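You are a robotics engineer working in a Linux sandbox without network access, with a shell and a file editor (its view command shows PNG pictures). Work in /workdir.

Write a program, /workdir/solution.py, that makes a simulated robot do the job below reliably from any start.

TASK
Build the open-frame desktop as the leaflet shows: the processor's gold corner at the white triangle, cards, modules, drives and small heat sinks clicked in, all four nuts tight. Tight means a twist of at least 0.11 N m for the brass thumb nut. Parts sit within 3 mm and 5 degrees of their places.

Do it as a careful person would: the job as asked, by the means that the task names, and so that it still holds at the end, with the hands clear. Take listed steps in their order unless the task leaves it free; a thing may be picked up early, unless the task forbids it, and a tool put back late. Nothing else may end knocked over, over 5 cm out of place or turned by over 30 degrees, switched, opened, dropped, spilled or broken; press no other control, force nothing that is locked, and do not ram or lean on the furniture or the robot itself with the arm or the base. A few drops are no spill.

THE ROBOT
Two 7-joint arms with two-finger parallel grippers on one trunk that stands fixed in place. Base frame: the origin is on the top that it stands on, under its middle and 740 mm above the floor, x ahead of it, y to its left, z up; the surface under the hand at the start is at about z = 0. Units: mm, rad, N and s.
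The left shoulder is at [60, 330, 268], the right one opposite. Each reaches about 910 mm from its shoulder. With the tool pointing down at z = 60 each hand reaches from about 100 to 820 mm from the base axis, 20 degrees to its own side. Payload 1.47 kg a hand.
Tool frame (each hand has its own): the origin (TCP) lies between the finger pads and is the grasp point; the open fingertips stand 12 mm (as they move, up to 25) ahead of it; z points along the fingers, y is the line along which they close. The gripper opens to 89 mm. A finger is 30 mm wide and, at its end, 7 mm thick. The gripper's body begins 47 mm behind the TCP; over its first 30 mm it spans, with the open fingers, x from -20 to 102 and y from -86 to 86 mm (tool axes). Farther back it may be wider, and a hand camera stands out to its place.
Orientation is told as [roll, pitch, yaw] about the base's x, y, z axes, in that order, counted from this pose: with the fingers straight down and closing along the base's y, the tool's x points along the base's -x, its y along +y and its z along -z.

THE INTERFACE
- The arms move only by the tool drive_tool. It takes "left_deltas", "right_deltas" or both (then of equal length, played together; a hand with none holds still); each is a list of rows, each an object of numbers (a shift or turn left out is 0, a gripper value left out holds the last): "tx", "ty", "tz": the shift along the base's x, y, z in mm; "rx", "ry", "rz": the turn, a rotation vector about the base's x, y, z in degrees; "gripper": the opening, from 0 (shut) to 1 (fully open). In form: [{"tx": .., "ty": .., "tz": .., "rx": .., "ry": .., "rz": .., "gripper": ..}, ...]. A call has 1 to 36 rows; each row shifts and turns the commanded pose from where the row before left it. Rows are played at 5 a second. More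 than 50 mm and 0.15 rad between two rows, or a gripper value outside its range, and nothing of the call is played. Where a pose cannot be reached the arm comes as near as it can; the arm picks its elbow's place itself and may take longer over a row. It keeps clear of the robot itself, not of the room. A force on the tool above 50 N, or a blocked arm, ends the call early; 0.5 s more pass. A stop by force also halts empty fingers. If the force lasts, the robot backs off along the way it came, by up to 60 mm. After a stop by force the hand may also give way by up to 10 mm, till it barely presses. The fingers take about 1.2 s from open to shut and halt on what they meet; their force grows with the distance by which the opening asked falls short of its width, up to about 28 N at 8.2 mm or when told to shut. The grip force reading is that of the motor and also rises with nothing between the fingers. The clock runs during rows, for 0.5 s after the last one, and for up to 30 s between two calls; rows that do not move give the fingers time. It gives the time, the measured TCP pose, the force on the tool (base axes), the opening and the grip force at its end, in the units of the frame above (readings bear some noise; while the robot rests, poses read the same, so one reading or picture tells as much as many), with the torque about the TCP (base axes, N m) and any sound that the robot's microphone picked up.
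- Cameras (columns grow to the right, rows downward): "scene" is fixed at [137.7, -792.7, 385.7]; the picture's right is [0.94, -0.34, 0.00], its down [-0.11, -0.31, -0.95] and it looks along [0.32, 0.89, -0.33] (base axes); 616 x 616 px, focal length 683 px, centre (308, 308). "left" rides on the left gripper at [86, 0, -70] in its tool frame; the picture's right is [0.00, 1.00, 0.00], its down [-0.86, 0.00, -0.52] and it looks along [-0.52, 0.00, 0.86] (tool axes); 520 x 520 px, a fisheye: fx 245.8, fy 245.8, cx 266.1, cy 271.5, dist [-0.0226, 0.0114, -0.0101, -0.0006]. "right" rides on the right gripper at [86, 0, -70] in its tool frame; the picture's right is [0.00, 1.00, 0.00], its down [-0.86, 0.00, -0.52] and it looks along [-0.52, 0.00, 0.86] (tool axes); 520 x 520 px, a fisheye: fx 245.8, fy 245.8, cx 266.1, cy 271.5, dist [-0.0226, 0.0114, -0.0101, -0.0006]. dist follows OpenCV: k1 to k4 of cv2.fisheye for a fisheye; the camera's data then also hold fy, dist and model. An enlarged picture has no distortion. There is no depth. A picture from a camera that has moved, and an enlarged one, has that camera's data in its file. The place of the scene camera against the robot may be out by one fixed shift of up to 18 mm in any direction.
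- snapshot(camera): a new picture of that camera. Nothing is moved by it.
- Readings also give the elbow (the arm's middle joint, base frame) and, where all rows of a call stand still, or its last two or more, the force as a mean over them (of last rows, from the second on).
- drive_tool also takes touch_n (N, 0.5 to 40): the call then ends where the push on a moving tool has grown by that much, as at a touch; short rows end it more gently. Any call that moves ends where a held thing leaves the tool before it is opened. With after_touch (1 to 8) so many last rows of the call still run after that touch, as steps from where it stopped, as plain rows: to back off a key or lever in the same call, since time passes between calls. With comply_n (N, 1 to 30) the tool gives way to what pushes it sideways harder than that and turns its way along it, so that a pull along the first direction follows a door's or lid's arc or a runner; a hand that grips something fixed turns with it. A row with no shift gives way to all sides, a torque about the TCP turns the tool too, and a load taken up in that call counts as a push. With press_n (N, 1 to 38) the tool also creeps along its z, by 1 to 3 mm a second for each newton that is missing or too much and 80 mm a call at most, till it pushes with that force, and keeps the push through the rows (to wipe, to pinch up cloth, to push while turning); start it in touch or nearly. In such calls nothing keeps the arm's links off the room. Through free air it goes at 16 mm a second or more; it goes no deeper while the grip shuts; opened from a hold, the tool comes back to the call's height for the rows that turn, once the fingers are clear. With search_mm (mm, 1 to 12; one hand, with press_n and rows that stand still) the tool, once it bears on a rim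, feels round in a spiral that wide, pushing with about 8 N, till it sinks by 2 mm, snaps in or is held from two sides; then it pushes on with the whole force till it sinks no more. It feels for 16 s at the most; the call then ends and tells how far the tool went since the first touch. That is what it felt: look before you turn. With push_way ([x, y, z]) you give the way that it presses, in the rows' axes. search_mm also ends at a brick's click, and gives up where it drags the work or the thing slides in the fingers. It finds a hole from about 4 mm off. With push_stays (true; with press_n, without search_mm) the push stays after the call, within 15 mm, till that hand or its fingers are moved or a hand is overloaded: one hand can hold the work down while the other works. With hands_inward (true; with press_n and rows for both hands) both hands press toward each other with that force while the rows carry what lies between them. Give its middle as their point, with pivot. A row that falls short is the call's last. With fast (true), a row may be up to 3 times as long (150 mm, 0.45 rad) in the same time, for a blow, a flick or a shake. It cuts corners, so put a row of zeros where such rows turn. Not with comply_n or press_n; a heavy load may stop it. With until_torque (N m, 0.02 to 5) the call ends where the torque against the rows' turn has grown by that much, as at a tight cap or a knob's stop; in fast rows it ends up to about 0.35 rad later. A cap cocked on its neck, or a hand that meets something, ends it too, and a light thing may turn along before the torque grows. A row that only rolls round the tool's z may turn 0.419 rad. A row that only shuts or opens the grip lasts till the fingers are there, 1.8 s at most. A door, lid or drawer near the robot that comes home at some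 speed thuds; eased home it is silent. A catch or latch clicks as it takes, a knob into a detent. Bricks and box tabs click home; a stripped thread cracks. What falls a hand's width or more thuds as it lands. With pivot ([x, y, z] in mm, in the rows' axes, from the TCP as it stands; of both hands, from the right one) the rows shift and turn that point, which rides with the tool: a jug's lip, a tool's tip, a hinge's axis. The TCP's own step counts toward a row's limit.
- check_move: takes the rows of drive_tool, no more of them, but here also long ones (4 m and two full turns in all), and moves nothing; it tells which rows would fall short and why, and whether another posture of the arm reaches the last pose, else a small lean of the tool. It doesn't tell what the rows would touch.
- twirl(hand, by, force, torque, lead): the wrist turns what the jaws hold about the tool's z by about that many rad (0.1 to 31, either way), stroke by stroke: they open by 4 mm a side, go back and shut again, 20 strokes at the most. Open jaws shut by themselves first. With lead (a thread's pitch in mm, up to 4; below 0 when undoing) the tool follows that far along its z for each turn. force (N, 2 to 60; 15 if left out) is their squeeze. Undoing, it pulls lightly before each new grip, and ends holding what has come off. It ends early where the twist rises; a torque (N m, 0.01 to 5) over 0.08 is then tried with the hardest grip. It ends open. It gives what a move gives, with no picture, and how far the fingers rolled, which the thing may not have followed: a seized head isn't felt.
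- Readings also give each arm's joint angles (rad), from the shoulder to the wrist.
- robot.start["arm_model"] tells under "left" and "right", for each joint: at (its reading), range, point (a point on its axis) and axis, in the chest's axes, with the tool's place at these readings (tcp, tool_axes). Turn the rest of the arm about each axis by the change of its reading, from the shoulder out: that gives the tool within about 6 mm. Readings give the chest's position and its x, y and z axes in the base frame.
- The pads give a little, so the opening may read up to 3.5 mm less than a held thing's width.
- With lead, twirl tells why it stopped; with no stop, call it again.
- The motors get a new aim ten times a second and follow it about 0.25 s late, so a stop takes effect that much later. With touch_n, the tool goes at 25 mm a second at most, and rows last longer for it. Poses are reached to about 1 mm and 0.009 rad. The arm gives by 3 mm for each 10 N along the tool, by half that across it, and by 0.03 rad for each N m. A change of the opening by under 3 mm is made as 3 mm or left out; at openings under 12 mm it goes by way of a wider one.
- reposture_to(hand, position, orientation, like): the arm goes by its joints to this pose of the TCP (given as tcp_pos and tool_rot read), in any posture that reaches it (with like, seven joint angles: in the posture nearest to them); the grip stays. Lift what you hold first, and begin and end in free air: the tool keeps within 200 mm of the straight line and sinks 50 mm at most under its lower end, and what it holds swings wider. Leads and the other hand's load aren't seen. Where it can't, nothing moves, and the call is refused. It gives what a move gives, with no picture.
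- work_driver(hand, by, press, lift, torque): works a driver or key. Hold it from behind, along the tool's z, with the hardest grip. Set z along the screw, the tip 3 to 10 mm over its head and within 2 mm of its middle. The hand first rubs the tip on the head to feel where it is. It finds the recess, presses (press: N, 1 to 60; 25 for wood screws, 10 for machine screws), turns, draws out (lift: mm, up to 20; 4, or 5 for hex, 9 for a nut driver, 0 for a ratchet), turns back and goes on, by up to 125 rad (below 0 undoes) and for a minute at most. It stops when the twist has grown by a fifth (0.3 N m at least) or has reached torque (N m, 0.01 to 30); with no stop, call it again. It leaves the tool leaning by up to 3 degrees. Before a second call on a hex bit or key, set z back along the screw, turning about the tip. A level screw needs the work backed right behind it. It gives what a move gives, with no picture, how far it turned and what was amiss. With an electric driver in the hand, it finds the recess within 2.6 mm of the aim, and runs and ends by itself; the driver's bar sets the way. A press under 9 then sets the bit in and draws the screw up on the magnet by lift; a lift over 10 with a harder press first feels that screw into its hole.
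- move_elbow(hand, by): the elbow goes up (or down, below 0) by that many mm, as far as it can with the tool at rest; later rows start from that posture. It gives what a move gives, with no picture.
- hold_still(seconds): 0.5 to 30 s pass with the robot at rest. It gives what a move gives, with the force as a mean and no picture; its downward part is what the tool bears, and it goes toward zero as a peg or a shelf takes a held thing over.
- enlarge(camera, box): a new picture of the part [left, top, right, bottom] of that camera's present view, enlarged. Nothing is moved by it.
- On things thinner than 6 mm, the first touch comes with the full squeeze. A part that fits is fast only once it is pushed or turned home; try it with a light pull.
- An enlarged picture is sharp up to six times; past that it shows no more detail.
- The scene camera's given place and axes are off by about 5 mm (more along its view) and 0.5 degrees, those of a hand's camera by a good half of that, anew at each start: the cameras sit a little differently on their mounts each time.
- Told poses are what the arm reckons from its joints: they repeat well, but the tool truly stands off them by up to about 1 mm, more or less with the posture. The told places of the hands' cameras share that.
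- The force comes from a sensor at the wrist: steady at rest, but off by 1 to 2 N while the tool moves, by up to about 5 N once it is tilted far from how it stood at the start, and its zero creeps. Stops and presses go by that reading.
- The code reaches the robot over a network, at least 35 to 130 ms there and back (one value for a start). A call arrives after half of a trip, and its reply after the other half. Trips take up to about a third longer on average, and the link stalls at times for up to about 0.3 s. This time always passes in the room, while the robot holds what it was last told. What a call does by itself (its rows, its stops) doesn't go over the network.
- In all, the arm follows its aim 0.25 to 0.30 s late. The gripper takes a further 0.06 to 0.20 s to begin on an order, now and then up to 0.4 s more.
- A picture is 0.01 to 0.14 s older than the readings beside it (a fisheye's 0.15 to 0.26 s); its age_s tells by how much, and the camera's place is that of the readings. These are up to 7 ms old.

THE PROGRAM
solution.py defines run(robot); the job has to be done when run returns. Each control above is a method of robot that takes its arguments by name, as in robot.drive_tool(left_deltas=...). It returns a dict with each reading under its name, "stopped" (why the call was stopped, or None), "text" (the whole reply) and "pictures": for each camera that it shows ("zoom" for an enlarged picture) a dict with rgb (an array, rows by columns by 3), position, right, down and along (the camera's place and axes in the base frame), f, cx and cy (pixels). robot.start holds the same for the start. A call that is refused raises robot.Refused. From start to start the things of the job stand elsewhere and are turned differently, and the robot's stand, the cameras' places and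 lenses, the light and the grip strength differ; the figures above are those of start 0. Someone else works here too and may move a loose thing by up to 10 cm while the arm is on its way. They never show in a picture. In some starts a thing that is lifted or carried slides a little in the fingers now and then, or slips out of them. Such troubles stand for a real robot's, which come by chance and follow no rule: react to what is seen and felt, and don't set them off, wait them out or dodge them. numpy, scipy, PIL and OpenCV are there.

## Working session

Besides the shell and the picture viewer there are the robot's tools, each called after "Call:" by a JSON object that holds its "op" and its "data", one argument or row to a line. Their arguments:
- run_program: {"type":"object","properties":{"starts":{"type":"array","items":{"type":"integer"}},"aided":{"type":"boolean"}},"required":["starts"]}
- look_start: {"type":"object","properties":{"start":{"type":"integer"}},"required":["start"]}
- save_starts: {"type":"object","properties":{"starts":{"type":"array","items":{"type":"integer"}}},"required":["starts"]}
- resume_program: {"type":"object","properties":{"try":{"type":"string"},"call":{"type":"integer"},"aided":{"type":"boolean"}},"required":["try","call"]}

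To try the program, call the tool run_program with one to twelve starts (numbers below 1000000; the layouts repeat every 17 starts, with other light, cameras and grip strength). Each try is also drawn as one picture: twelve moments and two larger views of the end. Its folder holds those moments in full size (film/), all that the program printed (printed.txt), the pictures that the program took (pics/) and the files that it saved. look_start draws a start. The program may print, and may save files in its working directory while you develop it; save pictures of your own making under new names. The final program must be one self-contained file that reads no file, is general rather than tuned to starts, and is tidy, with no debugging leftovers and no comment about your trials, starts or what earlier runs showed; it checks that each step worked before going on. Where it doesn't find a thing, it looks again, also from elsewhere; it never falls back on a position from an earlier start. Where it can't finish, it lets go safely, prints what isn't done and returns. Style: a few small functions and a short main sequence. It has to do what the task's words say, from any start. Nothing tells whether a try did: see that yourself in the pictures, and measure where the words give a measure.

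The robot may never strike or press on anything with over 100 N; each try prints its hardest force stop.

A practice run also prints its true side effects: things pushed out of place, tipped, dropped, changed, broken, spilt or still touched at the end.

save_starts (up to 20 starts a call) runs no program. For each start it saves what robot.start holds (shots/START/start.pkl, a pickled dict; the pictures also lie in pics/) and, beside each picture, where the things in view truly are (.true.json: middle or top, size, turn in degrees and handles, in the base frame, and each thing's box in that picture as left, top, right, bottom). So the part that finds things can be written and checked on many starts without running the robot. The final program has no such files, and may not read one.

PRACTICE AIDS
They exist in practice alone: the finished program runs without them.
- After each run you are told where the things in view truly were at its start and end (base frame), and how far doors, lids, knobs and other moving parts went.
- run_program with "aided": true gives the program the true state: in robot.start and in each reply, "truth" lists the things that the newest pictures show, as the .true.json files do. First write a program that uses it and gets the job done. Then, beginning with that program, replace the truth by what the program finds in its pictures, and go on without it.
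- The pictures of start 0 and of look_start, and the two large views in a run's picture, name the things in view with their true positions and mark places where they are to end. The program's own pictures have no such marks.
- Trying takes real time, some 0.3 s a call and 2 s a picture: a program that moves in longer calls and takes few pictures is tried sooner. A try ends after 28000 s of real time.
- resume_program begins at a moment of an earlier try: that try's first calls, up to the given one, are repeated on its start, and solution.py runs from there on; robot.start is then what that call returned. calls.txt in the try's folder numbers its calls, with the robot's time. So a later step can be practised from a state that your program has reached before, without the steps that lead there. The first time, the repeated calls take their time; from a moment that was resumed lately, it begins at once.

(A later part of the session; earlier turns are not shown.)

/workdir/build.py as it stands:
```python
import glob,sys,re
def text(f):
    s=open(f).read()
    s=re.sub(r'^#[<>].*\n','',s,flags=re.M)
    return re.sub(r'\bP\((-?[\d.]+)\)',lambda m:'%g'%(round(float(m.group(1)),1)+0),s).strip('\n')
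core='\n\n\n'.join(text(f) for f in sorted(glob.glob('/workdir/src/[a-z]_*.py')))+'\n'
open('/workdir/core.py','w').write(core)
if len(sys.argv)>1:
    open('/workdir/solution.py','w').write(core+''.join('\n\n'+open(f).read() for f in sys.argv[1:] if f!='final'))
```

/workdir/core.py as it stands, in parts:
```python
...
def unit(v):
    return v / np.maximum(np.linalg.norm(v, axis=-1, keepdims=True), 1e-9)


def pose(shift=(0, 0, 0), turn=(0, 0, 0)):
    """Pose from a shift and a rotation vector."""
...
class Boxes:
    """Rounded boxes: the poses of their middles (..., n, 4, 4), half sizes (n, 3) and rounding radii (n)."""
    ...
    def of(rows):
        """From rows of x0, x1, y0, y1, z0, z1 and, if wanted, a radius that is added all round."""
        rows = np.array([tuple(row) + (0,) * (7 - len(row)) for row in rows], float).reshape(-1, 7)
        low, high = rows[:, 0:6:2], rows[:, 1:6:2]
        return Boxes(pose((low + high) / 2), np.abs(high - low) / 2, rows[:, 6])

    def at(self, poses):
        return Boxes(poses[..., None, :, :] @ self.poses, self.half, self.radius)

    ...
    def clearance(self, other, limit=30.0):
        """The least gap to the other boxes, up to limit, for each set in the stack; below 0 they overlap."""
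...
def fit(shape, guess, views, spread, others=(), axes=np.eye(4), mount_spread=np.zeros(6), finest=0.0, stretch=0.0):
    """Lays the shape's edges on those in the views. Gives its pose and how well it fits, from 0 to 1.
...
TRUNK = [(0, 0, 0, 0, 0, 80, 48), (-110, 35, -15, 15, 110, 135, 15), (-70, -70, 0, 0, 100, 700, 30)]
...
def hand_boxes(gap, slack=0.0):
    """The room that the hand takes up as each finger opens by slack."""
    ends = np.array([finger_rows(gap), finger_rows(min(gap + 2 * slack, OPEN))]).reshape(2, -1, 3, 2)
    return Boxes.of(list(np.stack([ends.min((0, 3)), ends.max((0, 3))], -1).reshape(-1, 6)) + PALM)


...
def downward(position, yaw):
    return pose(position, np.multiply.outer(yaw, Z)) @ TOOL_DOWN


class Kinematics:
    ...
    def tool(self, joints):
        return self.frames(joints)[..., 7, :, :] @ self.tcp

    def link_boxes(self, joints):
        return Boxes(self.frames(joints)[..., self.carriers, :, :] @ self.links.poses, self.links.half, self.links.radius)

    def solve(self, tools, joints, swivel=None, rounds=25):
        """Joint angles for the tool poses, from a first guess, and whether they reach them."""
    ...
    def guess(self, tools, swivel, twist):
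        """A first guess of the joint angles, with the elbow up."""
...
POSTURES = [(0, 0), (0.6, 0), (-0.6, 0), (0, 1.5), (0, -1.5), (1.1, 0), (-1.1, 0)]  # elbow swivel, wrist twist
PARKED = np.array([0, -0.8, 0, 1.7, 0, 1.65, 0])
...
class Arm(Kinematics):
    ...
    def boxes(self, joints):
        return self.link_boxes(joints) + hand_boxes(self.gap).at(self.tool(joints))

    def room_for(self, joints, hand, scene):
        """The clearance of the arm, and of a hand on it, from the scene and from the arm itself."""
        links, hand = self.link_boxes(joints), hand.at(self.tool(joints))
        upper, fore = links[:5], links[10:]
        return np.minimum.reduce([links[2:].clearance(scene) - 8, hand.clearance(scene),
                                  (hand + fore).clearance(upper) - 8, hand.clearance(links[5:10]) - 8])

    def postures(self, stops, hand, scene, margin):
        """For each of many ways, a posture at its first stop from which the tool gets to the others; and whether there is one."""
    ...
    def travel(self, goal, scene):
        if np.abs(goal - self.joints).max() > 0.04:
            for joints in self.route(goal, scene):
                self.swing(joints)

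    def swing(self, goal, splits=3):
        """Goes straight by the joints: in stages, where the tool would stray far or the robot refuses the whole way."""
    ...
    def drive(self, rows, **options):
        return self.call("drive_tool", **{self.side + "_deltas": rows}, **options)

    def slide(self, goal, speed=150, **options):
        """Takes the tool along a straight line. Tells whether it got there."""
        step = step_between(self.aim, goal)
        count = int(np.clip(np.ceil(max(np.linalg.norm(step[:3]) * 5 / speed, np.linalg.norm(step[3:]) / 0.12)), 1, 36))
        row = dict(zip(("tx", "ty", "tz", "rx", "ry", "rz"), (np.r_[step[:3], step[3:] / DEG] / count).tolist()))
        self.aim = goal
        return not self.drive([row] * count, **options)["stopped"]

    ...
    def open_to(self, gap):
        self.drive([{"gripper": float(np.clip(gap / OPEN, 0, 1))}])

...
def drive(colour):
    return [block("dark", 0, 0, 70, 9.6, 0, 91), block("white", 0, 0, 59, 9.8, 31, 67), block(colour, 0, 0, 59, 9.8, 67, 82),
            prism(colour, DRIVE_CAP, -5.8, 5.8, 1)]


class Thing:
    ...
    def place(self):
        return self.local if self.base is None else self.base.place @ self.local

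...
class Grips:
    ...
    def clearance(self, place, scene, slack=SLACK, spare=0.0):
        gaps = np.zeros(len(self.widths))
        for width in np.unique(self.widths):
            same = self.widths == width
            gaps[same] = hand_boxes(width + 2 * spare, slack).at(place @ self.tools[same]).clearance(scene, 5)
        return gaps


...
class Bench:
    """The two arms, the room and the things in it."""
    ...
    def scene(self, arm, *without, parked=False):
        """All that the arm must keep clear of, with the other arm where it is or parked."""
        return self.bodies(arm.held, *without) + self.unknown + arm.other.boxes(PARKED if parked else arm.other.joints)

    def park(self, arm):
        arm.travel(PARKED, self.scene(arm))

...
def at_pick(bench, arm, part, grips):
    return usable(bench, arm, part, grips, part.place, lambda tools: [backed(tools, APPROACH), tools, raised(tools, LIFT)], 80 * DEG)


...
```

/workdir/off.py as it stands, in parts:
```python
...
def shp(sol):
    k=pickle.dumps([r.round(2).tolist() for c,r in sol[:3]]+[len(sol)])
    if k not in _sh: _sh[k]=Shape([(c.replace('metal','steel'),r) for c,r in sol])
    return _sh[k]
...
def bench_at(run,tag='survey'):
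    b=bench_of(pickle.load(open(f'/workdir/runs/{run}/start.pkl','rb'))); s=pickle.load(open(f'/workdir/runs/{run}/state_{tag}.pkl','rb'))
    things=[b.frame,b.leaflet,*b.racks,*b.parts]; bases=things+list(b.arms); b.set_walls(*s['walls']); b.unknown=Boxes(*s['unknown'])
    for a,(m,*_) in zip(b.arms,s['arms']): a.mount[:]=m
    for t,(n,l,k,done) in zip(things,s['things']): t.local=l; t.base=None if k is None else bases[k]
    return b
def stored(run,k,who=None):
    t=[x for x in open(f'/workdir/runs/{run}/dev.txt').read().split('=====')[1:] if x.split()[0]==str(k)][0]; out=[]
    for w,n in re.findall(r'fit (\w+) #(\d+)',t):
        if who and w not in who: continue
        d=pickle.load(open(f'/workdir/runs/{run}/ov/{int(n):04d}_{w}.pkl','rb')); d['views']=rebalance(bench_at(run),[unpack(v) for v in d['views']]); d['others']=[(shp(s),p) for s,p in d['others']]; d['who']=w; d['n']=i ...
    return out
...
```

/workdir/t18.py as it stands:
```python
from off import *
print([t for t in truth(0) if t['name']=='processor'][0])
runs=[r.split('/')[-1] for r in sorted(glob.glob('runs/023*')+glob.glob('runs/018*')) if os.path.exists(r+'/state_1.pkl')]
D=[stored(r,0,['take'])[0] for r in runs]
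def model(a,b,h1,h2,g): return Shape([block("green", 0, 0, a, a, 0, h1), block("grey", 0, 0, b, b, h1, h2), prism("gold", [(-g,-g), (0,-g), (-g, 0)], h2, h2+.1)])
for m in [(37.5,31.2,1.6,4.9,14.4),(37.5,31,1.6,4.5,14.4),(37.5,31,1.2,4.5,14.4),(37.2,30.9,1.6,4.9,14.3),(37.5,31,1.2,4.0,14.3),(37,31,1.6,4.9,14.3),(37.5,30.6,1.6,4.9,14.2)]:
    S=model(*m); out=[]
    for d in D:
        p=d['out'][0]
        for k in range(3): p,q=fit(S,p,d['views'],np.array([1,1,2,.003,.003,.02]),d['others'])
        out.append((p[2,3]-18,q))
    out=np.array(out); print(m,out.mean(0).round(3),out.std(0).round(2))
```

```bash
cd /workdir; export OMP_NUM_THREADS=1 OPENBLAS_NUM_THREADS=1; sed -i 's/^for m in .*/for m in [(37.2,30.8,1.3,4.7,14.25),(37.2,30.8,1.2,4.6,14.2),(37.1,30.8,1.4,4.7,14.3),(37.1,30.7,1.4,4.7,14.2),(37.2,30.7,1.0,4.7,14.2)]:/' t18.py; python3 t18.py
cat > t19.py <<'E'
from off import *
runs=[r.split('/')[-1] for r in sorted(glob.glob('runs/023*')+glob.glob('runs/018*')) if os.path.exists(r+'/state_17.pkl')]
for k,z0 in ((1,0),(3,0),(4,0),(5,0),(6,0),(9,8),(12,8),(13,8),(16,8),(17,8)):
    out=[]
    for r in runs:
        try: d=stored(r,k,['take'])[0]
        except Exception: continue
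        S=shp(d['solids']); p=d['out'][0]
        if p[2,2]<.99: continue
        for _ in range(3): p,q=fit(S,p,d['views'],np.array([1,1,2,.003,.003,.02]),d['others'])
        out.append((p[2,3]-z0,q))
    out=np.array(out); print(k,len(out),out.mean(0).round(3),out.std(0).round(2))
E
python3 t19.py
```

```text
{'name': 'processor', 'centre': [445.0, -188.0, 20.0], 'size': [38.0, 38.0, 5.0], 'yaw': -96.0, 'tilt': 0, 'foot_top_z': [18.0, 23.0]}
(37.2, 30.8, 1.3, 4.7, 14.25) [-0.316  0.562] [0.81 0.06]
(37.2, 30.8, 1.2, 4.6, 14.2) [-0.128  0.538] [0.82 0.06]
(37.1, 30.8, 1.4, 4.7, 14.3) [-0.171  0.543] [0.82 0.06]
(37.1, 30.7, 1.4, 4.7, 14.2) [0.102 0.558] [0.81 0.06]
(37.2, 30.7, 1.0, 4.7, 14.2) [-0.036  0.571] [0.82 0.06]
1 15 [-0.654  0.548] [0.76 0.14]
3 15 [-0.567  0.619] [0.68 0.08]
4 15 [-0.897  0.436] [0.7  0.04]
5 15 [0.764 0.535] [0.84 0.16]
6 15 [0.823 0.551] [1.29 0.12]
9 15 [-0.099  0.575] [0.9  0.03]
12 14 [1.764 0.477] [3.32 0.04]
13 15 [0.787 0.572] [2.62 0.17]
16 15 [0.509 0.52 ] [0.79 0.08]
17 15 [0.811 0.088] [1.24 0.02]
```

```bash
cd /workdir; python3 lg.py 023 1 2 -b | cut -c1-900; python3 lg.py 023_start58 1 -v | grep -v '^STATE\|^follow\|truth' | cut -c1-190 | head -50
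```

```text
## 023_start51
## 023_start52
## 023_start53
1 chipset @713 S22q.62e1 R[34.0] T.55:0.6 {fingers missed} S22q.00e46 S22q.00e20 S600q.68e1 S22q.67e1 L[34.0] T.65:2.6 h.51:0.7 h.44:1.0 f.49:0.4 h.41:0.3 f.35:0.4 z5.5 z0.1 <snap> z-0.9
## 023_start54
## 023_start55
1 chipset @130 S22q.71e0 L[34.0] T.65:1.3 {fingers missed} S22q.72e0 R[34.0] T.61:0.7 h.44:0.5 h.49:0.7 f.46:1.2 h.50:0.2 f.41:0.1 z5.8 z0.5 <snap> z-0.8
## 023_start56
2 regulat @181 S22q.54e0 L[22.0,56.0] T.67:0.7 !198 t342 drild thing left the tool; the commanded pose is no'} {slipped out} S600q.65e0 S22q.67e0 L[22.0,56.0] T.68:0.6 h.61:0.6 h.66:0.8 T.49:0.6 h.40:1.0 h.34:0.9 f.24:0.7 h.28:0.5 f.23:0.5 z6.7 z-1.0 <snap> z-3.6
## 023_start57
## 023_start58
1 chipset @126 S22q.69e1 L[34.0] !R !R !R {it found no way there; nothing moved} S22q.67e2 R[34.0] T.34:0.5 {fingers missed} S22q.64e0 L[34.0] !R !R !R {it found no way there; nothing moved} S22q.61e1 R[34.0] T.74:0.6 {fingers missed} S22q.67e1 L[34.0] T.68:0.2 {fingers missed} S22q.72e1 R[34.0] T.33:0.9 {fingers missed} S22q.62e1 L[34.0] !R !R !R {it found no way there; nothing moved} S22q.49e1 R[34.0] T.74:0.8 {fingers missed} S22q.51e2 L[34.0] T.70:0.5 {fingers missed} {RESULT False}
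## 023_start59
1 chipset @227 S22q.69e2 L[34.0] T.64:3.9 {fingers missed} S22q.00e79 S22q.05e4 S600q.68e2 S22q.69e2 {no grip gets  into its place} S22q.62e1 {no grip gets  into its place} S22q.45e1 {no grip gets  into its place} S22q.70e2 {no grip gets  into its place} S22q.67e1 {no grip gets  into its place} S22q.71e2 {no grip gets  into its place} S22q.64e2 {no grip gets  into its place} S22q.64e2 {no grip gets  into its place} {RESULT False}
## 023_start60
## 023_start61
## 023_start62
1 chipset @130 S22q.72e0 L[34.0] T.66:1.1 {fingers missed} S22q.00e124 S22q.00e119 S600q.64e1 S22q.67e0 R[34.0] T.57:0.4 h.39:0.8 h.51:0.6 f.44:1.7 h.49:0.3 f.37:0.4 z5.8 z0.3 <snap> z-1.0
## 023_start58
 1 chipset heat sink
search chipset heat sink r22 q0.69 at [122.8,-262.1,7.2] up [0.0,0.0,1.0] err [0.8,-0.1,0.2] (4.1s)
choose chipset heat sink left [(34.0,[6.0,0.0,31.0],[-0.26,0.0,-0.97],2.0)] (0.4s)
  134 t238 drive l 1x{gripper: 0.47} {} -> [307.3,329.7,620.9] F [0.3,-0.9,0.1] g 42.3 
136 reposture_to REFUSED it found no way there; nothing moved
138 reposture_to REFUSED it found no way there; nothing moved
140 reposture_to REFUSED it found no way there; nothing moved
take TROUBLE reposture_to was refused: it found no way there; nothing moved
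SAY chipset heat sink: reposture_to was refused: it found no way there; nothing moved
search chipset heat sink r22 q0.67 at [123.5,-261.9,7.0] up [0.0,0.0,1.0] err [1.5,0.1,0.0] (3.0s)
choose chipset heat sink right [(34.0,[0.0,6.0,33.0],[0.0,-0.5,-0.87],2.5)] (0.5s)
  149 t262 drive r 1x{gripper: 0.47} {} -> [118.8,-173.2,166.2] F [-1.1,-0.7,-0.3] g 42.0 
  fit take #152 q0.34 d [-0.45,-0.24,0.03] [-0.1,-0.4,0.2] f1466 err [1.1,-0.2,0.0]
  153 t267 drive r 2x{tx: -1.88,ty: -10.1,tz: -17.31,rx: -0.09,ry: -0.35,rz: 0.16} {} -> [124.9,-234.7,71.8] F [-0.9,-0.3,-0.4] g 42.0 
  154 t269 drive r 12x{tx: -1.84,ty: -22.5,tz: -38.93} {touch_n: 5} -> [124.7,-242.1,57.9] F [-1.5,-0.3,-0.4] g 42.0 
  155 t270 drive r 1x{gripper: 0.52} {} -> [124.8,-242.0,57.9] F [-1.3,-0.4,-0.5] g 45.9 
  156 t272 drive r 5x{tx: 4.12,ty: 46.82,tz: 81.09,rx: 0.03,ry: 0.04,rz: -0.08} {} -> [127.9,-195.3,139.3] F [-1.1,-0.6,-0.7] g 45.9 
take TROUBLE the fingers missed the chipset heat sink
SAY chipset heat sink: the fingers missed the chipset heat sink
search chipset heat sink r22 q0.64 at [122.4,-262.0,6.9] up [0.0,0.0,1.0] err [0.4,0.0,-0.1] (8.6s)
choose chipset heat sink left [(34.0,[6.0,0.0,31.0],[-0.26,0.0,-0.97],3.6)] (0.7s)
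  164 t289 drive l 1x{gripper: 0.47} {} -> [307.8,330.3,620.9] F [-0.1,-0.7,0.4] g 42.3 
166 reposture_to REFUSED it found no way there; nothing moved
168 reposture_to REFUSED it found no way there; nothing moved
170 reposture_to REFUSED it found no way there; nothing moved
take TROUBLE reposture_to was refused: it found no way there; nothing moved
SAY chipset heat sink: reposture_to was refused: it found no way there; nothing moved
search chipset heat sink r22 q0.61 at [123.3,-261.9,7.3] up [0.0,0.0,1.0] err [1.3,0.1,0.3] (9.0s)
choose chipset heat sink right [(34.0,[0.0,6.0,33.0],[0.0,-0.5,-0.87],3.5)] (0.2s)
  179 t313 drive r 1x{gripper: 0.47} {} -> [48.5,-204.2,162.6] F [-1.0,-0.2,0.0] g 42.0 
  fit take #183 q0.74 d [0.26,0.56,0.0] [0.0,0.0,0.1] f1487 err [1.6,0.6,0.3]
  184 t322 drive r 2x{tx: -0.76,ty: -9.41,tz: -17.31,rz: 0.1} {} -> [126.2,-233.1,72.1] F [-1.2,-0.7,-0.3] g 42.0 
  185 t323 drive r 12x{tx: -2.17,ty: -22.43,tz: -38.95} {touch_n: 5} -> [126.2,-238.3,63.3] F [-1.5,-0.6,-0.9] g 42.0 
  186 t324 drive r 1x{gripper: 0.52} {} -> [126.2,-238.3,63.3] F [-1.4,-0.8,-0.8] g 45.9 
  187 t326 drive r 5x{tx: 5.25,ty: 49.72,tz: 86.26,rx: -0.04,ry: -0.05,rz: -0.15} {} -> [130.0,-189.5,149.8] F [-1.4,-0.6,-1.1] g 45.9 
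take TROUBLE the fingers missed the chipset heat sink
SAY chipset heat sink: the fingers missed the chipset heat sink
search chipset heat sink r22 q0.67 at [123.0,-261.7,7.3] up [0.0,0.0,1.0] err [1.0,0.3,0.3] (12.2s)
choose chipset heat sink left [(34.0,[6.0,0.0,33.0],[-0.5,0.0,-0.87],3.6)] (1.3s)
  195 t342 drive l 1x{gripper: 0.47} {} -> [307.5,330.0,620.6] F [-0.1,-0.5,0.3] g 42.3 
  fit take #199 q0.68 d [-0.04,-0.18,0.0] [0.0,0.0,0.3] f1487 err [0.9,0.1,0.2]
  200 t350 drive l 2x{tx: -9.92,ty: 0.86,tz: -17.36,rx: 0.02,ry: 0.02,rz: 0.32} {} -> [159.0,-265.0,86.5] F [0.0,0.8,0.2] g 42.3 
  201 t351 drive l 12x{tx: -22.34,ty: 1.91,tz: -39.01} {touch_n: 5} -> [158.4,-265.2,85.7] F [0.0,0.8,0.0] g 42.3 
  202 t352 drive l 1x{gripper: 0.52} {} -> [159.1,-264.9,85.7] F [0.0,0.8,0.0] g 46.5 
  203 t355 drive l 7x{tx: 62.61,ty: -5.52,tz: 108.83,ry: -0.1,rz: -0.33} {} -> [221.0,-270.3,194.1] F [-0.1,1.0,-0.3] g 46.5 
take TROUBLE the fingers missed the chipset heat sink
SAY chipset heat sink: the fingers missed the chipset heat sink
search chipset heat sink r22 q0.72 at [122.6,-262.2,7.1] up [0.0,0.0,1.0] err [0.6,-0.2,0.1] (4.5s)
choose chipset heat sink right [(34.0,[0.0,6.0,33.0],[0.0,-0.5,-0.87],4.5)] (0.2s)
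```

```bash
cd /workdir; for s in 53 55 59 62; do python3 lg.py 023_start$s 1 -v | grep -v '^STATE\|^follow\|truth' | cut -c1-190 | head -14; done 2>/dev/null; grep -n '^ *1[45][0-9] ' runs/023_start58/calls.txt | cut -c1-300 | head -20
```

```text
## 023_start53
 1 chipset heat sink
search chipset heat sink r22 q0.62 at [117.7,-242.3,7.0] up [0.0,0.0,1.0] err [0.7,-0.3,0.0] (3.6s)
choose chipset heat sink right [(34.0,[0.0,6.0,33.0],[0.0,-0.5,-0.87],2.3)] (0.7s)
  721 t1312 drive r 1x{gripper: 0.47} {} -> [84.4,-124.9,141.7] F [0.2,0.7,-0.2] g 41.7 
  fit take #724 q0.55 d [-0.34,0.45,-0.04] [0.0,0.0,0.0] f1476 err [0.4,0.2,-0.1]
  725 t1318 drive r 2x{tx: -5.29,ty: -8.25,tz: -17.36,ry: -0.01,rz: 0.03} {} -> [131.4,-217.6,72.2] F [0.0,0.5,-0.3] g 41.7 
  726 t1321 drive r 12x{tx: -11.05,ty: -19.6,tz: -38.97} {touch_n: 5} -> [120.9,-236.2,33.7] F [0.3,0.7,-0.1] g 41.7 
  727 t1323 drive r 1x{gripper: 0.0} {} -> [120.8,-236.4,33.6] F [0.3,0.7,-0.3] g 0.0 
  728 t1324 drive r 1x{gripper: 0.47} {} -> [120.8,-236.4,33.6] F [0.2,0.7,-0.4] g 42.0 
  729 t1325 drive r 4x{tx: 16.46,ty: 28.62,tz: 57.0,rx: 0.07,ry: -0.07,rz: 0.02} {} -> [137.0,-207.6,90.4] F [0.0,0.6,-0.5] g 42.0 
take TROUBLE the fingers missed the chipset heat sink
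SAY chipset heat sink: the fingers missed the chipset heat sink
search chipset heat sink r22 q0.00 at [103.6,-285.8,7.0] up [0.0,0.0,1.0] err [-13.4,-43.8,0.0] (2.6s)
## 023_start55
 1 chipset heat sink
search chipset heat sink r22 q0.71 at [143.2,-206.0,6.9] up [0.0,0.0,1.0] err [0.2,0.0,-0.1] (5.1s)
choose chipset heat sink left [(34.0,[6.0,0.0,31.0],[-0.26,0.0,-0.97],1.7)] (0.2s)
  139 t245 drive l 1x{gripper: 0.47} {} -> [307.0,329.8,621.2] F [-1.0,0.0,-0.1] g 42.0 
  fit take #143 q0.65 d [-0.16,-1.28,-0.07] [0.2,0.1,0.2] f1473 err [0.1,-1.2,-0.2]
  144 t253 drive l 2x{tx: -4.06,ty: 1.69,tz: -19.47,rx: 0.21,ry: 0.15,rz: 0.16} {} -> [157.7,-218.7,74.3] F [-0.9,-0.2,0.5] g 42.0 
  145 t256 drive l 12x{tx: -9.36,ty: 7.27,tz: -43.41} {touch_n: 5} -> [151.2,-213.9,43.9] F [-0.9,-0.2,0.6] g 42.0 
  146 t257 drive l 1x{gripper: 0.52} {} -> [151.3,-214.2,44.8] F [-0.7,-0.1,0.4] g 46.1 
  147 t259 drive l 4x{tx: 16.55,ty: -13.84,tz: 76.93,rx: 0.27,ry: -0.03,rz: -0.19} {} -> [167.0,-227.4,121.4] F [-0.8,-0.3,0.3] g 46.1 
take TROUBLE the fingers missed the chipset heat sink
SAY chipset heat sink: the fingers missed the chipset heat sink
search chipset heat sink r22 q0.72 at [143.2,-205.9,7.0] up [0.0,0.0,1.0] err [0.2,0.1,0.0] (4.0s)
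choose chipset heat sink right [(34.0,[6.0,0.0,31.0],[-0.26,0.0,-0.97],2.0)] (0.9s)
## 023_start59
 1 chipset heat sink
search chipset heat sink r22 q0.69 at [397.6,-199.0,7.0] up [0.0,0.0,1.0] err [0.6,2.0,0.0] (8.7s)
choose chipset heat sink left [(34.0,[0.0,0.0,30.0],[0.0,0.0,-1.0],0.9)] (1.6s)
  235 t429 drive l 1x{gripper: 0.47} {} -> [307.9,330.2,621.1] F [-0.1,0.0,-0.3] g 41.6 
  fit take #240 q0.64 d [-1.98,-3.35,-0.11] [0.3,0.2,-0.6] f1482 err [-1.4,-1.3,-0.1]
  241 t438 drive l 2x{tx: -1.74,ty: -3.67,tz: -20.11,rx: 0.27,ry: 0.2,rz: -0.56} {} -> [395.6,-202.6,75.8] F [-0.3,0.0,-0.2] g 41.6 
  242 t441 drive l 12x{tx: -0.15,ty: 0.2,tz: -45.0} {touch_n: 5} -> [395.6,-202.3,31.0] F [-0.1,0.1,-0.1] g 41.6 
  243 t443 drive l 1x{gripper: 0.0} {} -> [395.6,-202.4,31.0] F [0.1,-0.1,-0.1] g 0.0 
  244 t444 drive l 1x{gripper: 0.47} {} -> [395.6,-202.3,30.9] F [0.0,0.1,0.0] g 41.9 
  245 t446 drive l 4x{tx: 0.11,ty: 0.22,tz: 65.59,rx: -0.33,ry: -0.04,rz: 0.21} {} -> [395.3,-201.9,96.3] F [0.1,0.0,-0.3] g 41.9 
take TROUBLE the fingers missed the chipset heat sink
SAY chipset heat sink: the fingers missed the chipset heat sink
search chipset heat sink r22 q0.00 at [395.3,-202.4,6.9] up [0.0,0.01,1.0] err [-22.7,75.6,-0.1] (14.5s)
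## 023_start62
 1 chipset heat sink
search chipset heat sink r22 q0.72 at [136.1,-267.9,7.3] up [0.0,0.0,1.0] err [0.1,0.1,0.3] (8.1s)
choose chipset heat sink left [(34.0,[6.0,0.0,31.0],[-0.26,0.0,-0.97],1.9)] (1.0s)
  139 t259 drive l 1x{gripper: 0.47} {} -> [307.3,330.2,620.8] F [-0.8,0.5,0.1] g 42.0 
  fit take #143 q0.66 d [-0.35,1.01,-0.01] [0.0,-0.1,-0.2] f1478 err [-0.2,1.1,0.3]
  144 t268 drive l 2x{tx: -4.99,ty: -1.38,tz: -19.32,rx: -0.05,ry: -0.05,rz: -0.18} {} -> [151.5,-259.0,74.4] F [0.3,-0.1,-0.1] g 42.0 
  145 t271 drive l 12x{tx: -10.33,ty: -5.38,tz: -43.47} {touch_n: 5} -> [141.1,-263.2,31.4] F [0.3,0.0,-0.2] g 42.0 
  146 t272 drive l 1x{gripper: 0.0} {} -> [141.2,-263.2,31.4] F [0.2,0.0,-0.2] g 0.0 
  147 t274 drive l 1x{gripper: 0.47} {} -> [141.2,-263.2,31.4] F [0.3,0.1,-0.1] g 41.6 
  148 t275 drive l 4x{tx: 14.88,ty: 8.56,tz: 63.14,rx: -0.07,ry: 0.17,rz: -0.05} {} -> [155.2,-254.6,94.3] F [0.3,0.1,-0.1] g 41.6 
take TROUBLE the fingers missed the chipset heat sink
SAY chipset heat sink: the fingers missed the chipset heat sink
search chipset heat sink r22 q0.00 at [96.3,-299.3,7.0] up [0.0,0.0,1.0] err [-123.7,-9.3,0.0] (5.9s)
140:140 252.6 s reposture_to
141:141 253.7 s hold_still
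142:142 253.8 s enlarge
143:143 256.1 s reposture_to
144:144 257.1 s hold_still
145:145 257.2 s enlarge
146:146 262.2 s drive_tool
147:147 264.8 s reposture_to
148:148 265.9 s hold_still
149:149 266.0 s enlarge
150:150 267.4 s drive_tool
151:151 269.2 s drive_tool
152:152 270.5 s drive_tool
153:153 272.1 s drive_tool
154:154 275.6 s reposture_to
155:155 276.6 s hold_still
156:156 276.7 s enlarge
157:157 279.3 s reposture_to
158:158 280.4 s hold_still
159:159 280.5 s enlarge
```

```bash
cd /workdir; export OMP_NUM_THREADS=1 OPENBLAS_NUM_THREADS=1; cat > t20.py <<'E'
from off import *
np.set_printoptions(precision=2,suppress=True,linewidth=170)
def report(b,arm,j,gap=42):
    L=arm.link_boxes(j); H=hand_boxes(gap).at(arm.tool(j)); O=arm.other.link_boxes(PARKED); T=Boxes.of(TRUNK); out=[]
    A=[('L%d'%i,L[[i]]) for i in range(2,14)]+[('H%d'%i,H[[i]]) for i in range(len(H.half))]
    B=[('own%d'%i,L[[i]]) for i in range(5)]+[('oth%d'%i,O[[i]]) for i in range(14)]+[('T%d'%i,T[[i]]) for i in range(3)]
    for n,a in A:
        for m,c in B:
            if m.startswith('own') and n[0]=='L' and int(n[1:])<9: continue
            out.append((round(float(a.clearance(c,200))),n,m))
    return sorted(out)[:5]
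for run,side,p0,d,stops in [('023_start58',1,[124.9,-234.7,71.8],[-1.84,-22.5,-38.93],[124.7,-242.1,57.9]),('023_start58',1,[126.2,-233.1,72.1],[-2.17,-22.43,-38.95],[126.2,-238.3,63.3]),('023_start58',0,[159,-265,86.5],[-22.3,1.9,-39],[158.4,-265.2,85.7]),('023_start55',0,[157.7,-218.7,74.3],[-9.36,7.27,-43.4],[151.2,-213.9,43.9]),('023_start53',1,[131.4,-217.6,72.2],[-11.05,-19.6,-38.97],[120.9,-236.2,33.7]),('023_start62',0,[151.5,-259,74.4],[-10.33,-5.38,-43.47],[141.1,-263.2,31.4])]:
    b=bench_at(run,'1'); arm=b.arms[side]; part=b.parts[1]
    g,J=at_pick(b,arm,part,part.grips); tools=part.place@g.tools; z=unit(np.array(d))
    ok=np.flatnonzero(np.isfinite(g.costs)&(tools[:,:3,2]@z>.995)); ok=ok[np.argsort(g.costs[ok])]; seen=[]
    for k in ok:
        if any(np.allclose(tools[k,:3,:3],s,atol=.1) for s in seen): continue
        seen.append(tools[k,:3,:3]); t=tools[k].copy(); t[:3,3]=stops; j,_=arm.solve(t,J[k],rounds=10)
        print(run,arm.side,'cost %.1f'%g.costs[k],'x',t[:3,0],j,report(b,arm,j))
E
python3 t20.py; grep -rn "check_move" e*.py | head -5; grep -rh -A3 "fall short\|would fall" runs/00*/printed.txt runs/00*/dev.txt 2>/dev/null | cut -c1-400 | head -12
```

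```text
023_start58 right cost 2.5 x [ 0.09  0.86 -0.5 ] [ 1.72 -0.6  -0.65  3.04 -0.49  1.2   0.1 ] [(24, 'H1', 'own0'), (32, 'H3', 'own0'), (40, 'H7', 'own0'), (43, 'H14', 'own0'), (45, 'H1', 'own1')]
023_start58 right cost 3.0 x [-0.09 -0.86  0.5 ] [ 2.16 -0.97 -1.18  2.99 -0.84  1.51 -2.7 ] [(6, 'H16', 'own0'), (24, 'H0', 'own0'), (32, 'H2', 'own0'), (37, 'H17', 'own0'), (40, 'H16', 'own2')]
023_start58 right cost 2.5 x [ 0.09  0.86 -0.5 ] [ 1.73 -0.6  -0.64  3.02 -0.47  1.22  0.1 ] [(28, 'H1', 'own0'), (36, 'H3', 'own0'), (45, 'H7', 'own0'), (48, 'H14', 'own0'), (51, 'H5', 'own0')]
023_start58 right cost 3.0 x [-0.09 -0.86  0.5 ] [ 2.17 -0.98 -1.17  2.97 -0.82  1.52 -2.7 ] [(10, 'H16', 'own0'), (28, 'H0', 'own0'), (36, 'H2', 'own0'), (39, 'H16', 'own2'), (40, 'H17', 'own0')]
023_start58 left cost 2.5 x [ 0.86 -0.09 -0.5 ] [1.24 0.78 0.   1.35 0.49 1.28 0.93] [(31, 'H0', 'oth0'), (37, 'H2', 'oth0'), (44, 'H6', 'oth0'), (48, 'H8', 'oth0'), (50, 'H14', 'oth0')]
023_start58 left cost 2.7 x [-0.86  0.09  0.5 ] [ 1.24  0.78  0.    1.35  0.49  1.28 -2.21] [(15, 'H16', 'oth2'), (20, 'H16', 'oth0'), (22, 'H16', 'oth3'), (31, 'H1', 'oth0'), (37, 'H3', 'oth0')]
023_start55 left cost 1.7 x [ 0.76 -0.59 -0.26] [ 0.88  0.74  0.58  1.65 -0.24  1.06  0.84] [(18, 'L11', 'oth3'), (24, 'L11', 'oth2'), (30, 'H10', 'oth0'), (34, 'H15', 'oth2'), (35, 'L12', 'oth3')]
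023_start55 left cost 1.9 x [-0.76  0.59  0.26] [ 0.88  0.74  0.58  1.65 -0.24  1.06 -2.3 ] [(18, 'L11', 'oth3'), (24, 'L11', 'oth2'), (30, 'H11', 'oth0'), (34, 'H15', 'oth2'), (35, 'L12', 'oth3')]
023_start53 right cost 2.3 x [ 0.43  0.75 -0.5 ] [ 1.03 -0.34 -0.    3.04 -0.02  0.97 -0.01] [(37, 'H0', 'own1'), (37, 'H1', 'own1'), (38, 'H1', 'own0'), (41, 'H0', 'own0'), (50, 'H3', 'own0')]
023_start53 right cost 2.8 x [-0.43 -0.75  0.5 ] [ 0.48 -0.4   0.66  3.03  0.28  0.99  2.9 ] [(4, 'H16', 'own0'), (26, 'L9', 'own3'), (32, 'L9', 'own4'), (34, 'L11', 'own3'), (36, 'L11', 'own2')]
023_start62 left cost 1.9 x [ 0.86  0.45 -0.26] [ 0.89  0.73  0.55  1.76 -0.16  0.67  1.91] [(12, 'L11', 'oth3'), (19, 'H14', 'oth0'), (20, 'L11', 'oth2'), (26, 'H0', 'oth1'), (32, 'H0', 'oth0')]
{'stopped': None, 'text': 'right hand would fall short: row 2 (row 2: joint 1 at its end (1 is at the shoulder); short by 307.0 mm and 0.0 rad; no clear posture reaches the last pose from here)', 'right hand would fall short': 'row 2 (row 2: joint 1 at its end (1 is at the shoulder); short by 307.0 mm and 0.0 rad; no clear posture reaches the last pose from here)', 'pictures': {}}
[0.148, -0.398, 0.312, 2.264, 0.122, 1.262, 0.747] 31.1
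time: 33.4
left_tcp_pos: [413.3, 209.1, 267.1]
```

```bash
cd /workdir; python3 lg.py 023 14 15 16 17 18 -b | cut -c1-1000; python3 lg.py 023_start54 14 -v | grep -v '^STATE\|^follow\|truth' | cut -c1-170 | head -24; sed -n '/===== 15/,/===== 16/p' runs/023_start58/dev.txt | grep -v ' hold_ ' | cut -c1-170 | head -48
```

```text
## 023_start51
## 023_start52
15 graphi @2029 S22q.67e5 L[47.7,15.4] T.57:0.3 {slipped out} !2046 t4339 rtool; the commanded pose is now the measured one'} S600q.78e5 S22q.72e4 L[47.7,15.4] T.59:0.5 h.55:0.4 h.57:0.7 T.86:2.6 h.79:0.7 h.62:0.7 f.26:1.0 h.62:0.1 f.16:0.3 z9.5 z-0.7 f.34:0.7 <snap> PT
## 023_start53
## 023_start54
14 networ @881 S22q.55e6 L[22.5,10.6] T.50:0.3 h.49:0.4 !R h.44:0.9 T.52:1.9 h.43:1.3 !R !R !R !R {it found no way there; nothing moved} h.45:0.1 !R !R !R !R {it found no way there; nothing moved} !R !R !R !R h.45:0.1 !R !R !R !R {it found no way there; nothing moved} !R !R !R !R h.45:0.0 !R !R !R !R {it found no way there; nothing moved} !R !R !R !R h.45:0.0 !R !R !R !R {it found no way there; nothing moved} !R !R !R !R h.46:0.1 !R !R !R !R {it found no way there; nothing moved} S600q.68e4 S22q.47e4 R[52.0,1.6] T.52:0.4 h.55:0.3 h.48:1.5 T.65:1.1 h.53:0.5 h.48:0.9 f.48:0.3 h.47:0.4 f.46:0.2 z8.9 z-0.4 z-0.7 f.34:0.5 <snap> PT
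## 023_start55
14 networ @847 S22q.70e5 L[62.0,10.6] T.41:0.6 h.67:15.7 h.82:0.1 T.01:0.9 {is no longer where it was} h.75:0.6 h.75:0.4 T.03:1.0 {is no longer where it was} S600q.60e5 S22q.65e5 R[52.0,1.6] T.57:0.3 h.53:0.3 h.48:1.3 T.53:1.4 h.50:0.5 !R h.35:0.6 f.42:0.6 h.37:0.1 f.42:0.2 z9.1 z0.3 z0.1 f.33:0.6 <snap> PT
## 023_start56
## 023_start57
## 023_start58
15 graphi @988 S22q.71e5 L[47.7,15.4] T.57:1.1 h.60:0.4 h.42:0.4 T.78:1.6 h.72:0.7 {there is no free way for left arm} h.74:0.1 {there is no free way for left arm} h.72:0.1 {there is no free way for left arm} h.74:0.0 {there is no free way for left arm} h.73:0.1 {there is no free way for left arm} h.73:0.0 {there is no free way for left arm} h.72:0.1 {there is no free way for left arm} h.74:0.1 {there is no free way for left arm} h.73:0.1 {there is no free way for left arm} {RESULT False} <thud>
18 purple @1140 S22q.51e1 R[11.6] T.53:1.2 h.40:1.4 h.34:0.6 T.38:3.7 h.58:0.4 h.62:0.2 f.56:2.8 h.64:0.3 f.63:2.5 z22.9 z20.5 ~ z0.1 z0.6 z-0.1 {no hand gets at} S600q.71e2 S22q.69e1 R[11.6] T.38:0.6 h.34:0.4 h.47:1.1 T.51:1.6 h.54:0.9 h.46:0.8 T.41:2.1 h.42:1.6 h.41:0.7 T.54:1.7 h.43:0.8 h.56:0.6 T.46:1.2 h.24:1.2 h.43:1.0 T.50:1.6 {keeps changing hands} h.39:0.6 h.48:0.6 T.51:1.5 h.46:1.8 h.60:0.9 T.53:1.8 h.55:0.8 h.48:0.5 T.51:1.1 h.37:1.0 h.35:0.5 T.38:1.7 h.43:1.3 !R h.47:0.7 T.64:3.4 {keeps changing hands} S600q.56e2 S22q.48e2 R[11.6] T.27:1.5 h.25:0.9 h.30:1.3 T.38:1.5 h.43:1.2 !R h.43:0.5 T.39:2.1 h.36:0.6 h.45:0.3 T.48:1.8 h.54:1.0 h.53:0.3 T.41:2.5 h.38:2.3 h.26:0.4 T.40:1.4 {keeps changing hands} !R !R !R !R h.38:0.4 h.45:1.2 T.51:2.7 h.50:0.7 !R !R !R h.33:0.2 T.38:1.9 h.43:0.8 !R h.43:0.6 T.55:2.1 h.39:1.1 h.48:1.1 T.57:1.6 h.54:0.8 h.42:0.5 T.35:3.3 {keeps changing hands} GAVEUP {RESULT False} {SAY The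 desktop is built.}
## 023_start59
## 023_start60
## 023_start61
## 023_start62
## 023_start54
 14 network card
search network card r22 q0.55 at [443.7,486.9,11.9] up [1.0,-0.04,-0.03] err [4.7,-3.1,-0.1] (13.7s)
choose network card left [(22.5,[30.0,72.0,23.0],[-0.97,0.0,0.26],1.6),(10.6,[4.0,12.0,43.0],[0.0,0.0,-1.0],6.0)] (2.5s)
  890 t2091 drive l 1x{gripper: 0.34} {} -> [432.4,372.0,154.0] F [1.1,-0.5,0.8] g 30.8 
  fit take #894 q0.50 d [-0.14,0.27,0.01] [-0.2,-0.1,-0.1] f520 err [4.6,-2.8,0.0]
  895 t2096 drive l 2x{tx: 1.3,ty: 4.86,tz: -19.23,rx: -0.19,ry: -0.15,rz: -0.05} {} -> [468.0,445.6,78.1] F [1.0,-0.5,0.6] g 30.8 
  896 t2099 drive l 12x{tx: 3.83,ty: 9.76,tz: -43.76} {touch_n: 5} -> [472.8,454.4,34.5] F [0.9,-0.3,0.9] g 30.8 
  897 t2100 drive l 1x{gripper: 0.0} {} -> [472.8,454.4,34.6] F [1.1,-0.6,1.3] g 22.0 
  898 t2102 drive l 5x{tx: 0.26,ty: -0.6,tz: 22.46,rx: -0.21,ry: 0.14,rz: -0.05} {touch_n: np.float64(6.093461934411353)} -> [472.7,454.3,57.4] F [1.0,-0.3,0.0] g 22.0 
  899 t2103 drive l 3x{tz: 38.0} {} -> [472.6,454.3,95.3] F [1.1,-0.4,0.0] g 22.0 
  fit check_hold #901 q0.49 d [-0.19,0.19,0.34] [-0.1,0.1,-0.1] f187 err [3.8,-3.5,-0.9]
choose network card left [(23.0,[30.0,72.0,23.0],[-0.97,0.0,0.26],0.0),(10.6,[4.0,12.0,43.0],[0.0,0.0,-1.0],4.4)] (0.4s)
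902 reposture_to REFUSED it found no way there; nothing moved
  fit check_hold #908 q0.44 d [0.81,-0.4,-0.06] [0.5,0.3,0.2] f186 err [-3.7,-2.3,-1.0]
  909 t2116 drive r 1x{gripper: 0.21} {} -> [307.0,-329.1,620.6] F [0.1,0.7,0.5] g 18.7 
  fit take #912 q0.52 d [-1.13,1.35,0.73] [-0.2,-0.2,0.0] f405 err [-4.8,-0.9,-0.3]
  913 t2122 drive r 2x{tx: -1.65,ty: 15.03,tz: -12.94,rx: -0.5,ry: -0.67,rz: 0.31} {} -> [262.4,-146.6,231.6] F [-0.1,0.5,0.5] g 18.7 
  914 t2126 drive r 12x{tx: -1.43,ty: 29.83,tz: -33.66} {touch_n: 5} -> [260.5,-116.5,199.2] F [0.2,0.6,0.7] g 18.7 
  915 t2127 drive r 1x{gripper: 0.0} {} -> [260.8,-116.7,198.8] F [2.1,-1.4,0.4] g 10.4 
  916 t2128 drive l 1x{gripper: 0.34} {} -> [195.4,-107.9,183.3] F [0.2,-0.3,1.1] g 30.4 
  917 t2130 drive l 4x{tx: -27.75,ty: 52.42,tz: 26.67,rx: 0.03,ry: -0.18,rz: 0.24} {} -> [168.0,-54.7,209.8] F [0.4,-0.8,1.0] g 30.4 
  fit check_hold #919 q0.43 d [0.16,1.32,-0.05] [-0.3,-0.2,-0.3] f214 err [-5.5,0.5,-0.3]
choose network card right [(11.4,[3.0,12.0,43.0],[0.0,0.0,-1.0],0.0)] (0.0s)
===== 15 graphics card
STATE 15 call 988 real 3292
  989 t2243 repos r  {hand: right} -> [503.1, -46.5, 489.3] F [0.4, -1.1, 0.8] g 0.0 
  990 t2246 repos r  {hand: right} -> [308.1, -329.6, 621.0] F [0.0, -1.6, 1.0] g 0.0 
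  991 t2248 repos l  {hand: left} -> [342.6, 458.4, 198.1] F [0.2, 0.6, 0.3] g 30.5 
  994 t2251 repos l  {hand: left} -> [412.6, 410.8, 205.2] F [0.3, 0.4, 0.2] g 30.5 
search graphics card r22 q0.71 at [405.1, 446.4, 10.5] up [1.0, 0.03, 0.04] err [-0.9, 4.4, -0.5] (9.1s)
choose graphics card left [(47.7, [29.0, 23.0, 36.0], [-0.97, 0.26, 0.0], 1.8), (15.4, [7.0, -12.0, 63.0], [0.0, 0.0, -1.0], 6.4)] (3.3s)
  997 t2263 drive l 1x{gripper: 0.63} {} -> [413.5, 409.9, 205.1] F [0.3, 0.5, 0.2] g 55.2 
  998 t2264 repos l  {hand: left} -> [409.8, 436.9, 94.8] F [0.5, 0.4, 0.1] g 55.2 
  fit take #1000 q0.57 d [-0.22, 1.1, 0.11] [0.2, 0.2, -0.1] f445 err [-1.1, 5.5, -0.4]
  1001 t2266 drive l 2x{tx: -1.61, ty: 6.54, tz: -19.03, rx: 0.15, ry: 0.24, rz: -0.05} {} -> [407.8, 444.1, 76.1] F [0.4, 0.4, 0.4] g 55.2 
  1002 t2270 drive l 12x{tx: -3.91, ty: 12.76, tz: -42.97} {touch_n: 5} -> [404.2, 457.1, 33.4] F [0.5, 0.2, 0.4] g 55.2 
  1003 t2271 drive l 1x{gripper: 0.0} {} -> [404.7, 457.1, 33.4] F [0.6, 0.1, 0.2] g 47.6 
  1004 t2273 drive l 5x{tx: 0.57, ty: 0.47, tz: 22.14, rx: -0.2, ry: 0.07, rz: 0.03} {touch_n: 14.5} -> [405.2, 457.8, 55.4] F [0.5, 0.2, -1.3] g 47.6 
  1005 t2274 drive l 3x{tz: 38.0} {} -> [404.7, 457.9, 93.3] F [0.1, 0.3, -1.6] g 47.6 
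  fit check_hold #1007 q0.60 d [0.26, -0.35, -0.03] [0.1, -0.5, 0.1] f208 err [-1.1, 5.6, -0.7]
choose graphics card left [(48.6, [29.0, 24.0, 37.0], [-0.97, 0.25, 0.0], 0.0), (15.4, [7.0, -12.0, 63.0], [0.0, 0.0, -1.0], 4.5)] (0.2s)
  1008 t2278 repos l  {hand: left} -> [404.8, 458.7, 203.2] F [0.4, 0.6, -1.2] g 47.6 
  1009 t2281 repos l  {hand: left} -> [478.3, 96.5, 207.5] F [0.3, 0.0, -0.8] g 47.6 
  1010 t2283 repos l  {hand: left} -> [317.9, -66.2, 297.1] F [0.7, -0.2, -0.6] g 47.6 
  1011 t2285 repos l  {hand: left} -> [318.3, -65.7, 186.1] F [0.7, 0.1, -0.7] g 47.6 
  fit check_hold #1013 q0.42 d [-0.41, -0.02, -0.08] [-0.2, -0.2, 0.1] f207 err [-2.1, -3.5, -2.9]
  1014 t2290 drive r 1x{gripper: 0.26} {} -> [307.1, -329.8, 620.9] F [-0.2, -1.3, 0.6] g 22.7 
  1015 t2294 repos r  {hand: right} -> [351.2, -87.6, 278.4] F [0.8, -1.2, 1.0] g 22.7 
  fit take #1017 q0.78 d [-0.53, 1.52, 0.26] [-0.3, -0.3, 0.0] f300 err [-2.6, -1.9, -2.6]
  1018 t2296 drive r 2x{tx: -0.28, ty: 9.69, tz: -18.21, rx: -0.22, ry: -0.51, rz: -0.24} {} -> [351.6, -78.3, 259.9] F [0.6, -1.3, 1.0] g 22.7 
  1019 t2299 drive r 12x{tx: 2.69, ty: 17.48, tz: -41.38} {touch_n: 5} -> [353.7, -60.1, 219.4] F [1.1, -1.1, 1.1] g 22.7 
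  1020 t2300 drive r 1x{gripper: 0.0} {} -> [354.1, -60.4, 219.4] F [2.7, -2.4, 0.8] g 15.1 
  1021 t2302 drive l 1x{gripper: 0.62} {} -> [317.7, -66.1, 186.4] F [0.6, 0.2, 1.1] g 55.2 
  1022 t2303 drive l 4x{tx: -41.14, ty: 46.89, tz: 17.63, rx: 0.12, ry: -0.13, rz: -0.09} {} -> [276.1, -18.5, 203.7] F [0.8, -0.2, 0.9] g 55.2 
  fit check_hold #1024 q0.72 d [-0.34, 0.63, 0.21] [0.1, -0.1, 0.1] f210 err [-2.5, -1.5, -1.7]
choose graphics card right [(16.1, [6.0, -12.0, 63.0], [0.0, 0.0, -1.0], 0.0)] (0.0s)
offer TROUBLE there is no free way for the left arm
SAY graphics card: there is no free way for the left arm
  fit check_hold #1026 q0.74 d [-0.06, 0.1, 0.09] [-0.1, -0.1, 0.0] f212 err [-2.5, -1.4, -1.8]
choose graphics card right [(16.1, [6.0, -12.0, 63.0], [0.0, 0.0, -1.0], 0.0)] (0.0s)
offer TROUBLE there is no free way for the left arm
SAY graphics card: there is no free way for the left arm
lay_down TROUBLE there is no free way for the left arm
  fit check_hold #1028 q0.72 d [-0.06, 0.03, 0.0] [-0.1, 0.1, 0.1] f212 err [-2.5, -1.4, -1.7]
choose graphics card right [(16.1, [6.0, -12.0, 63.0], [0.0, 0.0, -1.0], 0.0)] (0.0s)
offer TROUBLE there is no free way for the left arm
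SAY graphics card: there is no free way for the left arm
lay_down TROUBLE there is no free way for the left arm
  fit check_hold #1030 q0.74 d [0.01, 0.03, -0.02] [0.0, 0.0, 0.0] f212 err [-2.5, -1.4, -1.7]
choose graphics card right [(16.1, [6.0, -12.0, 63.0], [0.0, 0.0, -1.0], 0.0)] (0.0s)
offer TROUBLE there is no free way for the left arm
```

```bash
cd /workdir; export OMP_NUM_THREADS=1 OPENBLAS_NUM_THREADS=1; cat > exp_probe.py <<'E'
import pickle,time
def pair_gaps(arm,j,oj,gap,ogap):
    L=arm.link_boxes(j); H=hand_boxes(gap).at(arm.tool(j)); O=arm.other.link_boxes(oj); OH=hand_boxes(ogap).at(arm.other.tool(oj)); T=Boxes.of(TRUNK)
    return np.stack([H.clearance(L[:5],150),L[10:].clearance(L[:5],150),H.clearance(O,150),L[2:].clearance(O,150),H.clearance(T,150),L[2:].clearance(T,150),H.clearance(OH,150),L[2:].clearance(OH,150),H.clearance(L[5:10],150)],-1)
def run(robot):
    b=Bench(robot); out=[]; t0=time.time(); R=np.random.default_rng()
    b.unknown=Boxes.of([(150, 900, -900, 900, 0, 115), (500, 900, -300, 500, 0, 300), (-200, 150, -900, 900, 0, 30)])
    for a in b.arms: a.open_to(40); b.park(a)
    print(b.arms[0].limits.round(2).tolist())
    room=b.room[3:]+b.unknown
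    while time.time()-t0<NSEC:
        arm=b.arms[R.integers(2)]; o=arm.other
        try:
            b.park(o); b.park(arm)
            if R.random()<.4:
                n=200; tl=pose(R.uniform((220,-150,170),(450,200,320),(n,3)))@pose(turn=unit(R.normal(size=(n,3))*[1,1,0])*R.uniform(0,1.4,(n,1)))@downward(np.zeros(3),R.uniform(-3.14,3.14,n))
                js,f=o.postures([tl],hand_boxes(40),b.scene(o),40); o.travel(js[f.argmax()],b.scene(o))
            for rep in range(3):
                n=500; tl=pose(R.uniform((30,-450,60),(400,450,300),(n,3)))@pose(turn=unit(R.normal(size=(n,3))*[1,1,0])*R.uniform(0,1.4,(n,1)))@downward(np.zeros(3),R.uniform(-3.14,3.14,n))
                sw,tw=POSTURES[R.integers(5)]; js,f=arm.solve(tl,arm.guess(tl,sw,tw),sw); js=js[f]
                g=pair_gaps(arm,js,o.joints,40,40); ok=(arm.room_for(js,hand_boxes(40),room)>15)&(g.min(1)>35)&(g.min(1)<55)
                kinds=np.unique(g[ok].argmin(1)); 
                if not len(kinds): continue
                k=R.choice(np.flatnonzero(ok&(g.argmin(1)==R.choice(kinds)))); arm.travel(js[k],b.scene(arm))
                d=unit(R.normal(size=(40,3))); j2,f=arm.solve(pose(55*d)@arm.place,arm.joints,rounds=10)
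                g2=pair_gaps(arm,j2,o.joints,40,40).min(1)+1e3*~f+1e3*(arm.boxes(j2).clearance(room)<8); q=g2.argmin()
                if g2[q]>15: continue
                rows=[dict(zip(('tx','ty','tz'),(4*d[q]).tolist()))]*14; j0=arm.joints.copy(); p0=arm.place
                c=robot.check_move(**{arm.side+'_deltas':rows})['text']
                r=arm.drive(rows); went=(arm.place-p0)[:3,3]@d[q]; j1=arm.joints.copy(); arm.aim=arm.place
                tried=[]
                for more in (0,4,8,14,22):
                    jj,f=arm.solve(pose(d[q]*more)@arm.tool(j1),j1,rounds=8) if more else (j1,True)
                    if more==0: arm.slide(p0,speed=100)
                    if arm.boxes(jj).clearance(room)<5: break
                    try: arm.swing(jj,0); tried.append((more,True,arm.joints.copy()))
                    except Refusal: tried.append((more,False,jj)); break
                out.append(dict(side=arm.side,j0=j0,j1=j1,oj=o.joints.copy(),went=went,check=c,text=r['text'],tried=tried,d=d[q]))
                if len(out)<3: print(c[:300],'|',went.round(),pair_gaps(arm,j1,o.joints,40,40).round(),[t[:2] for t in tried])
                pickle.dump((robot.start['arm_model'],out),open('probe.pkl','wb'))
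                arm.slide(p0,speed=100)
        except Trouble as e: pass
    print(len(out))
NSEC=900
E
python3 build.py exp_probe.py
```

```text
(no output)
```

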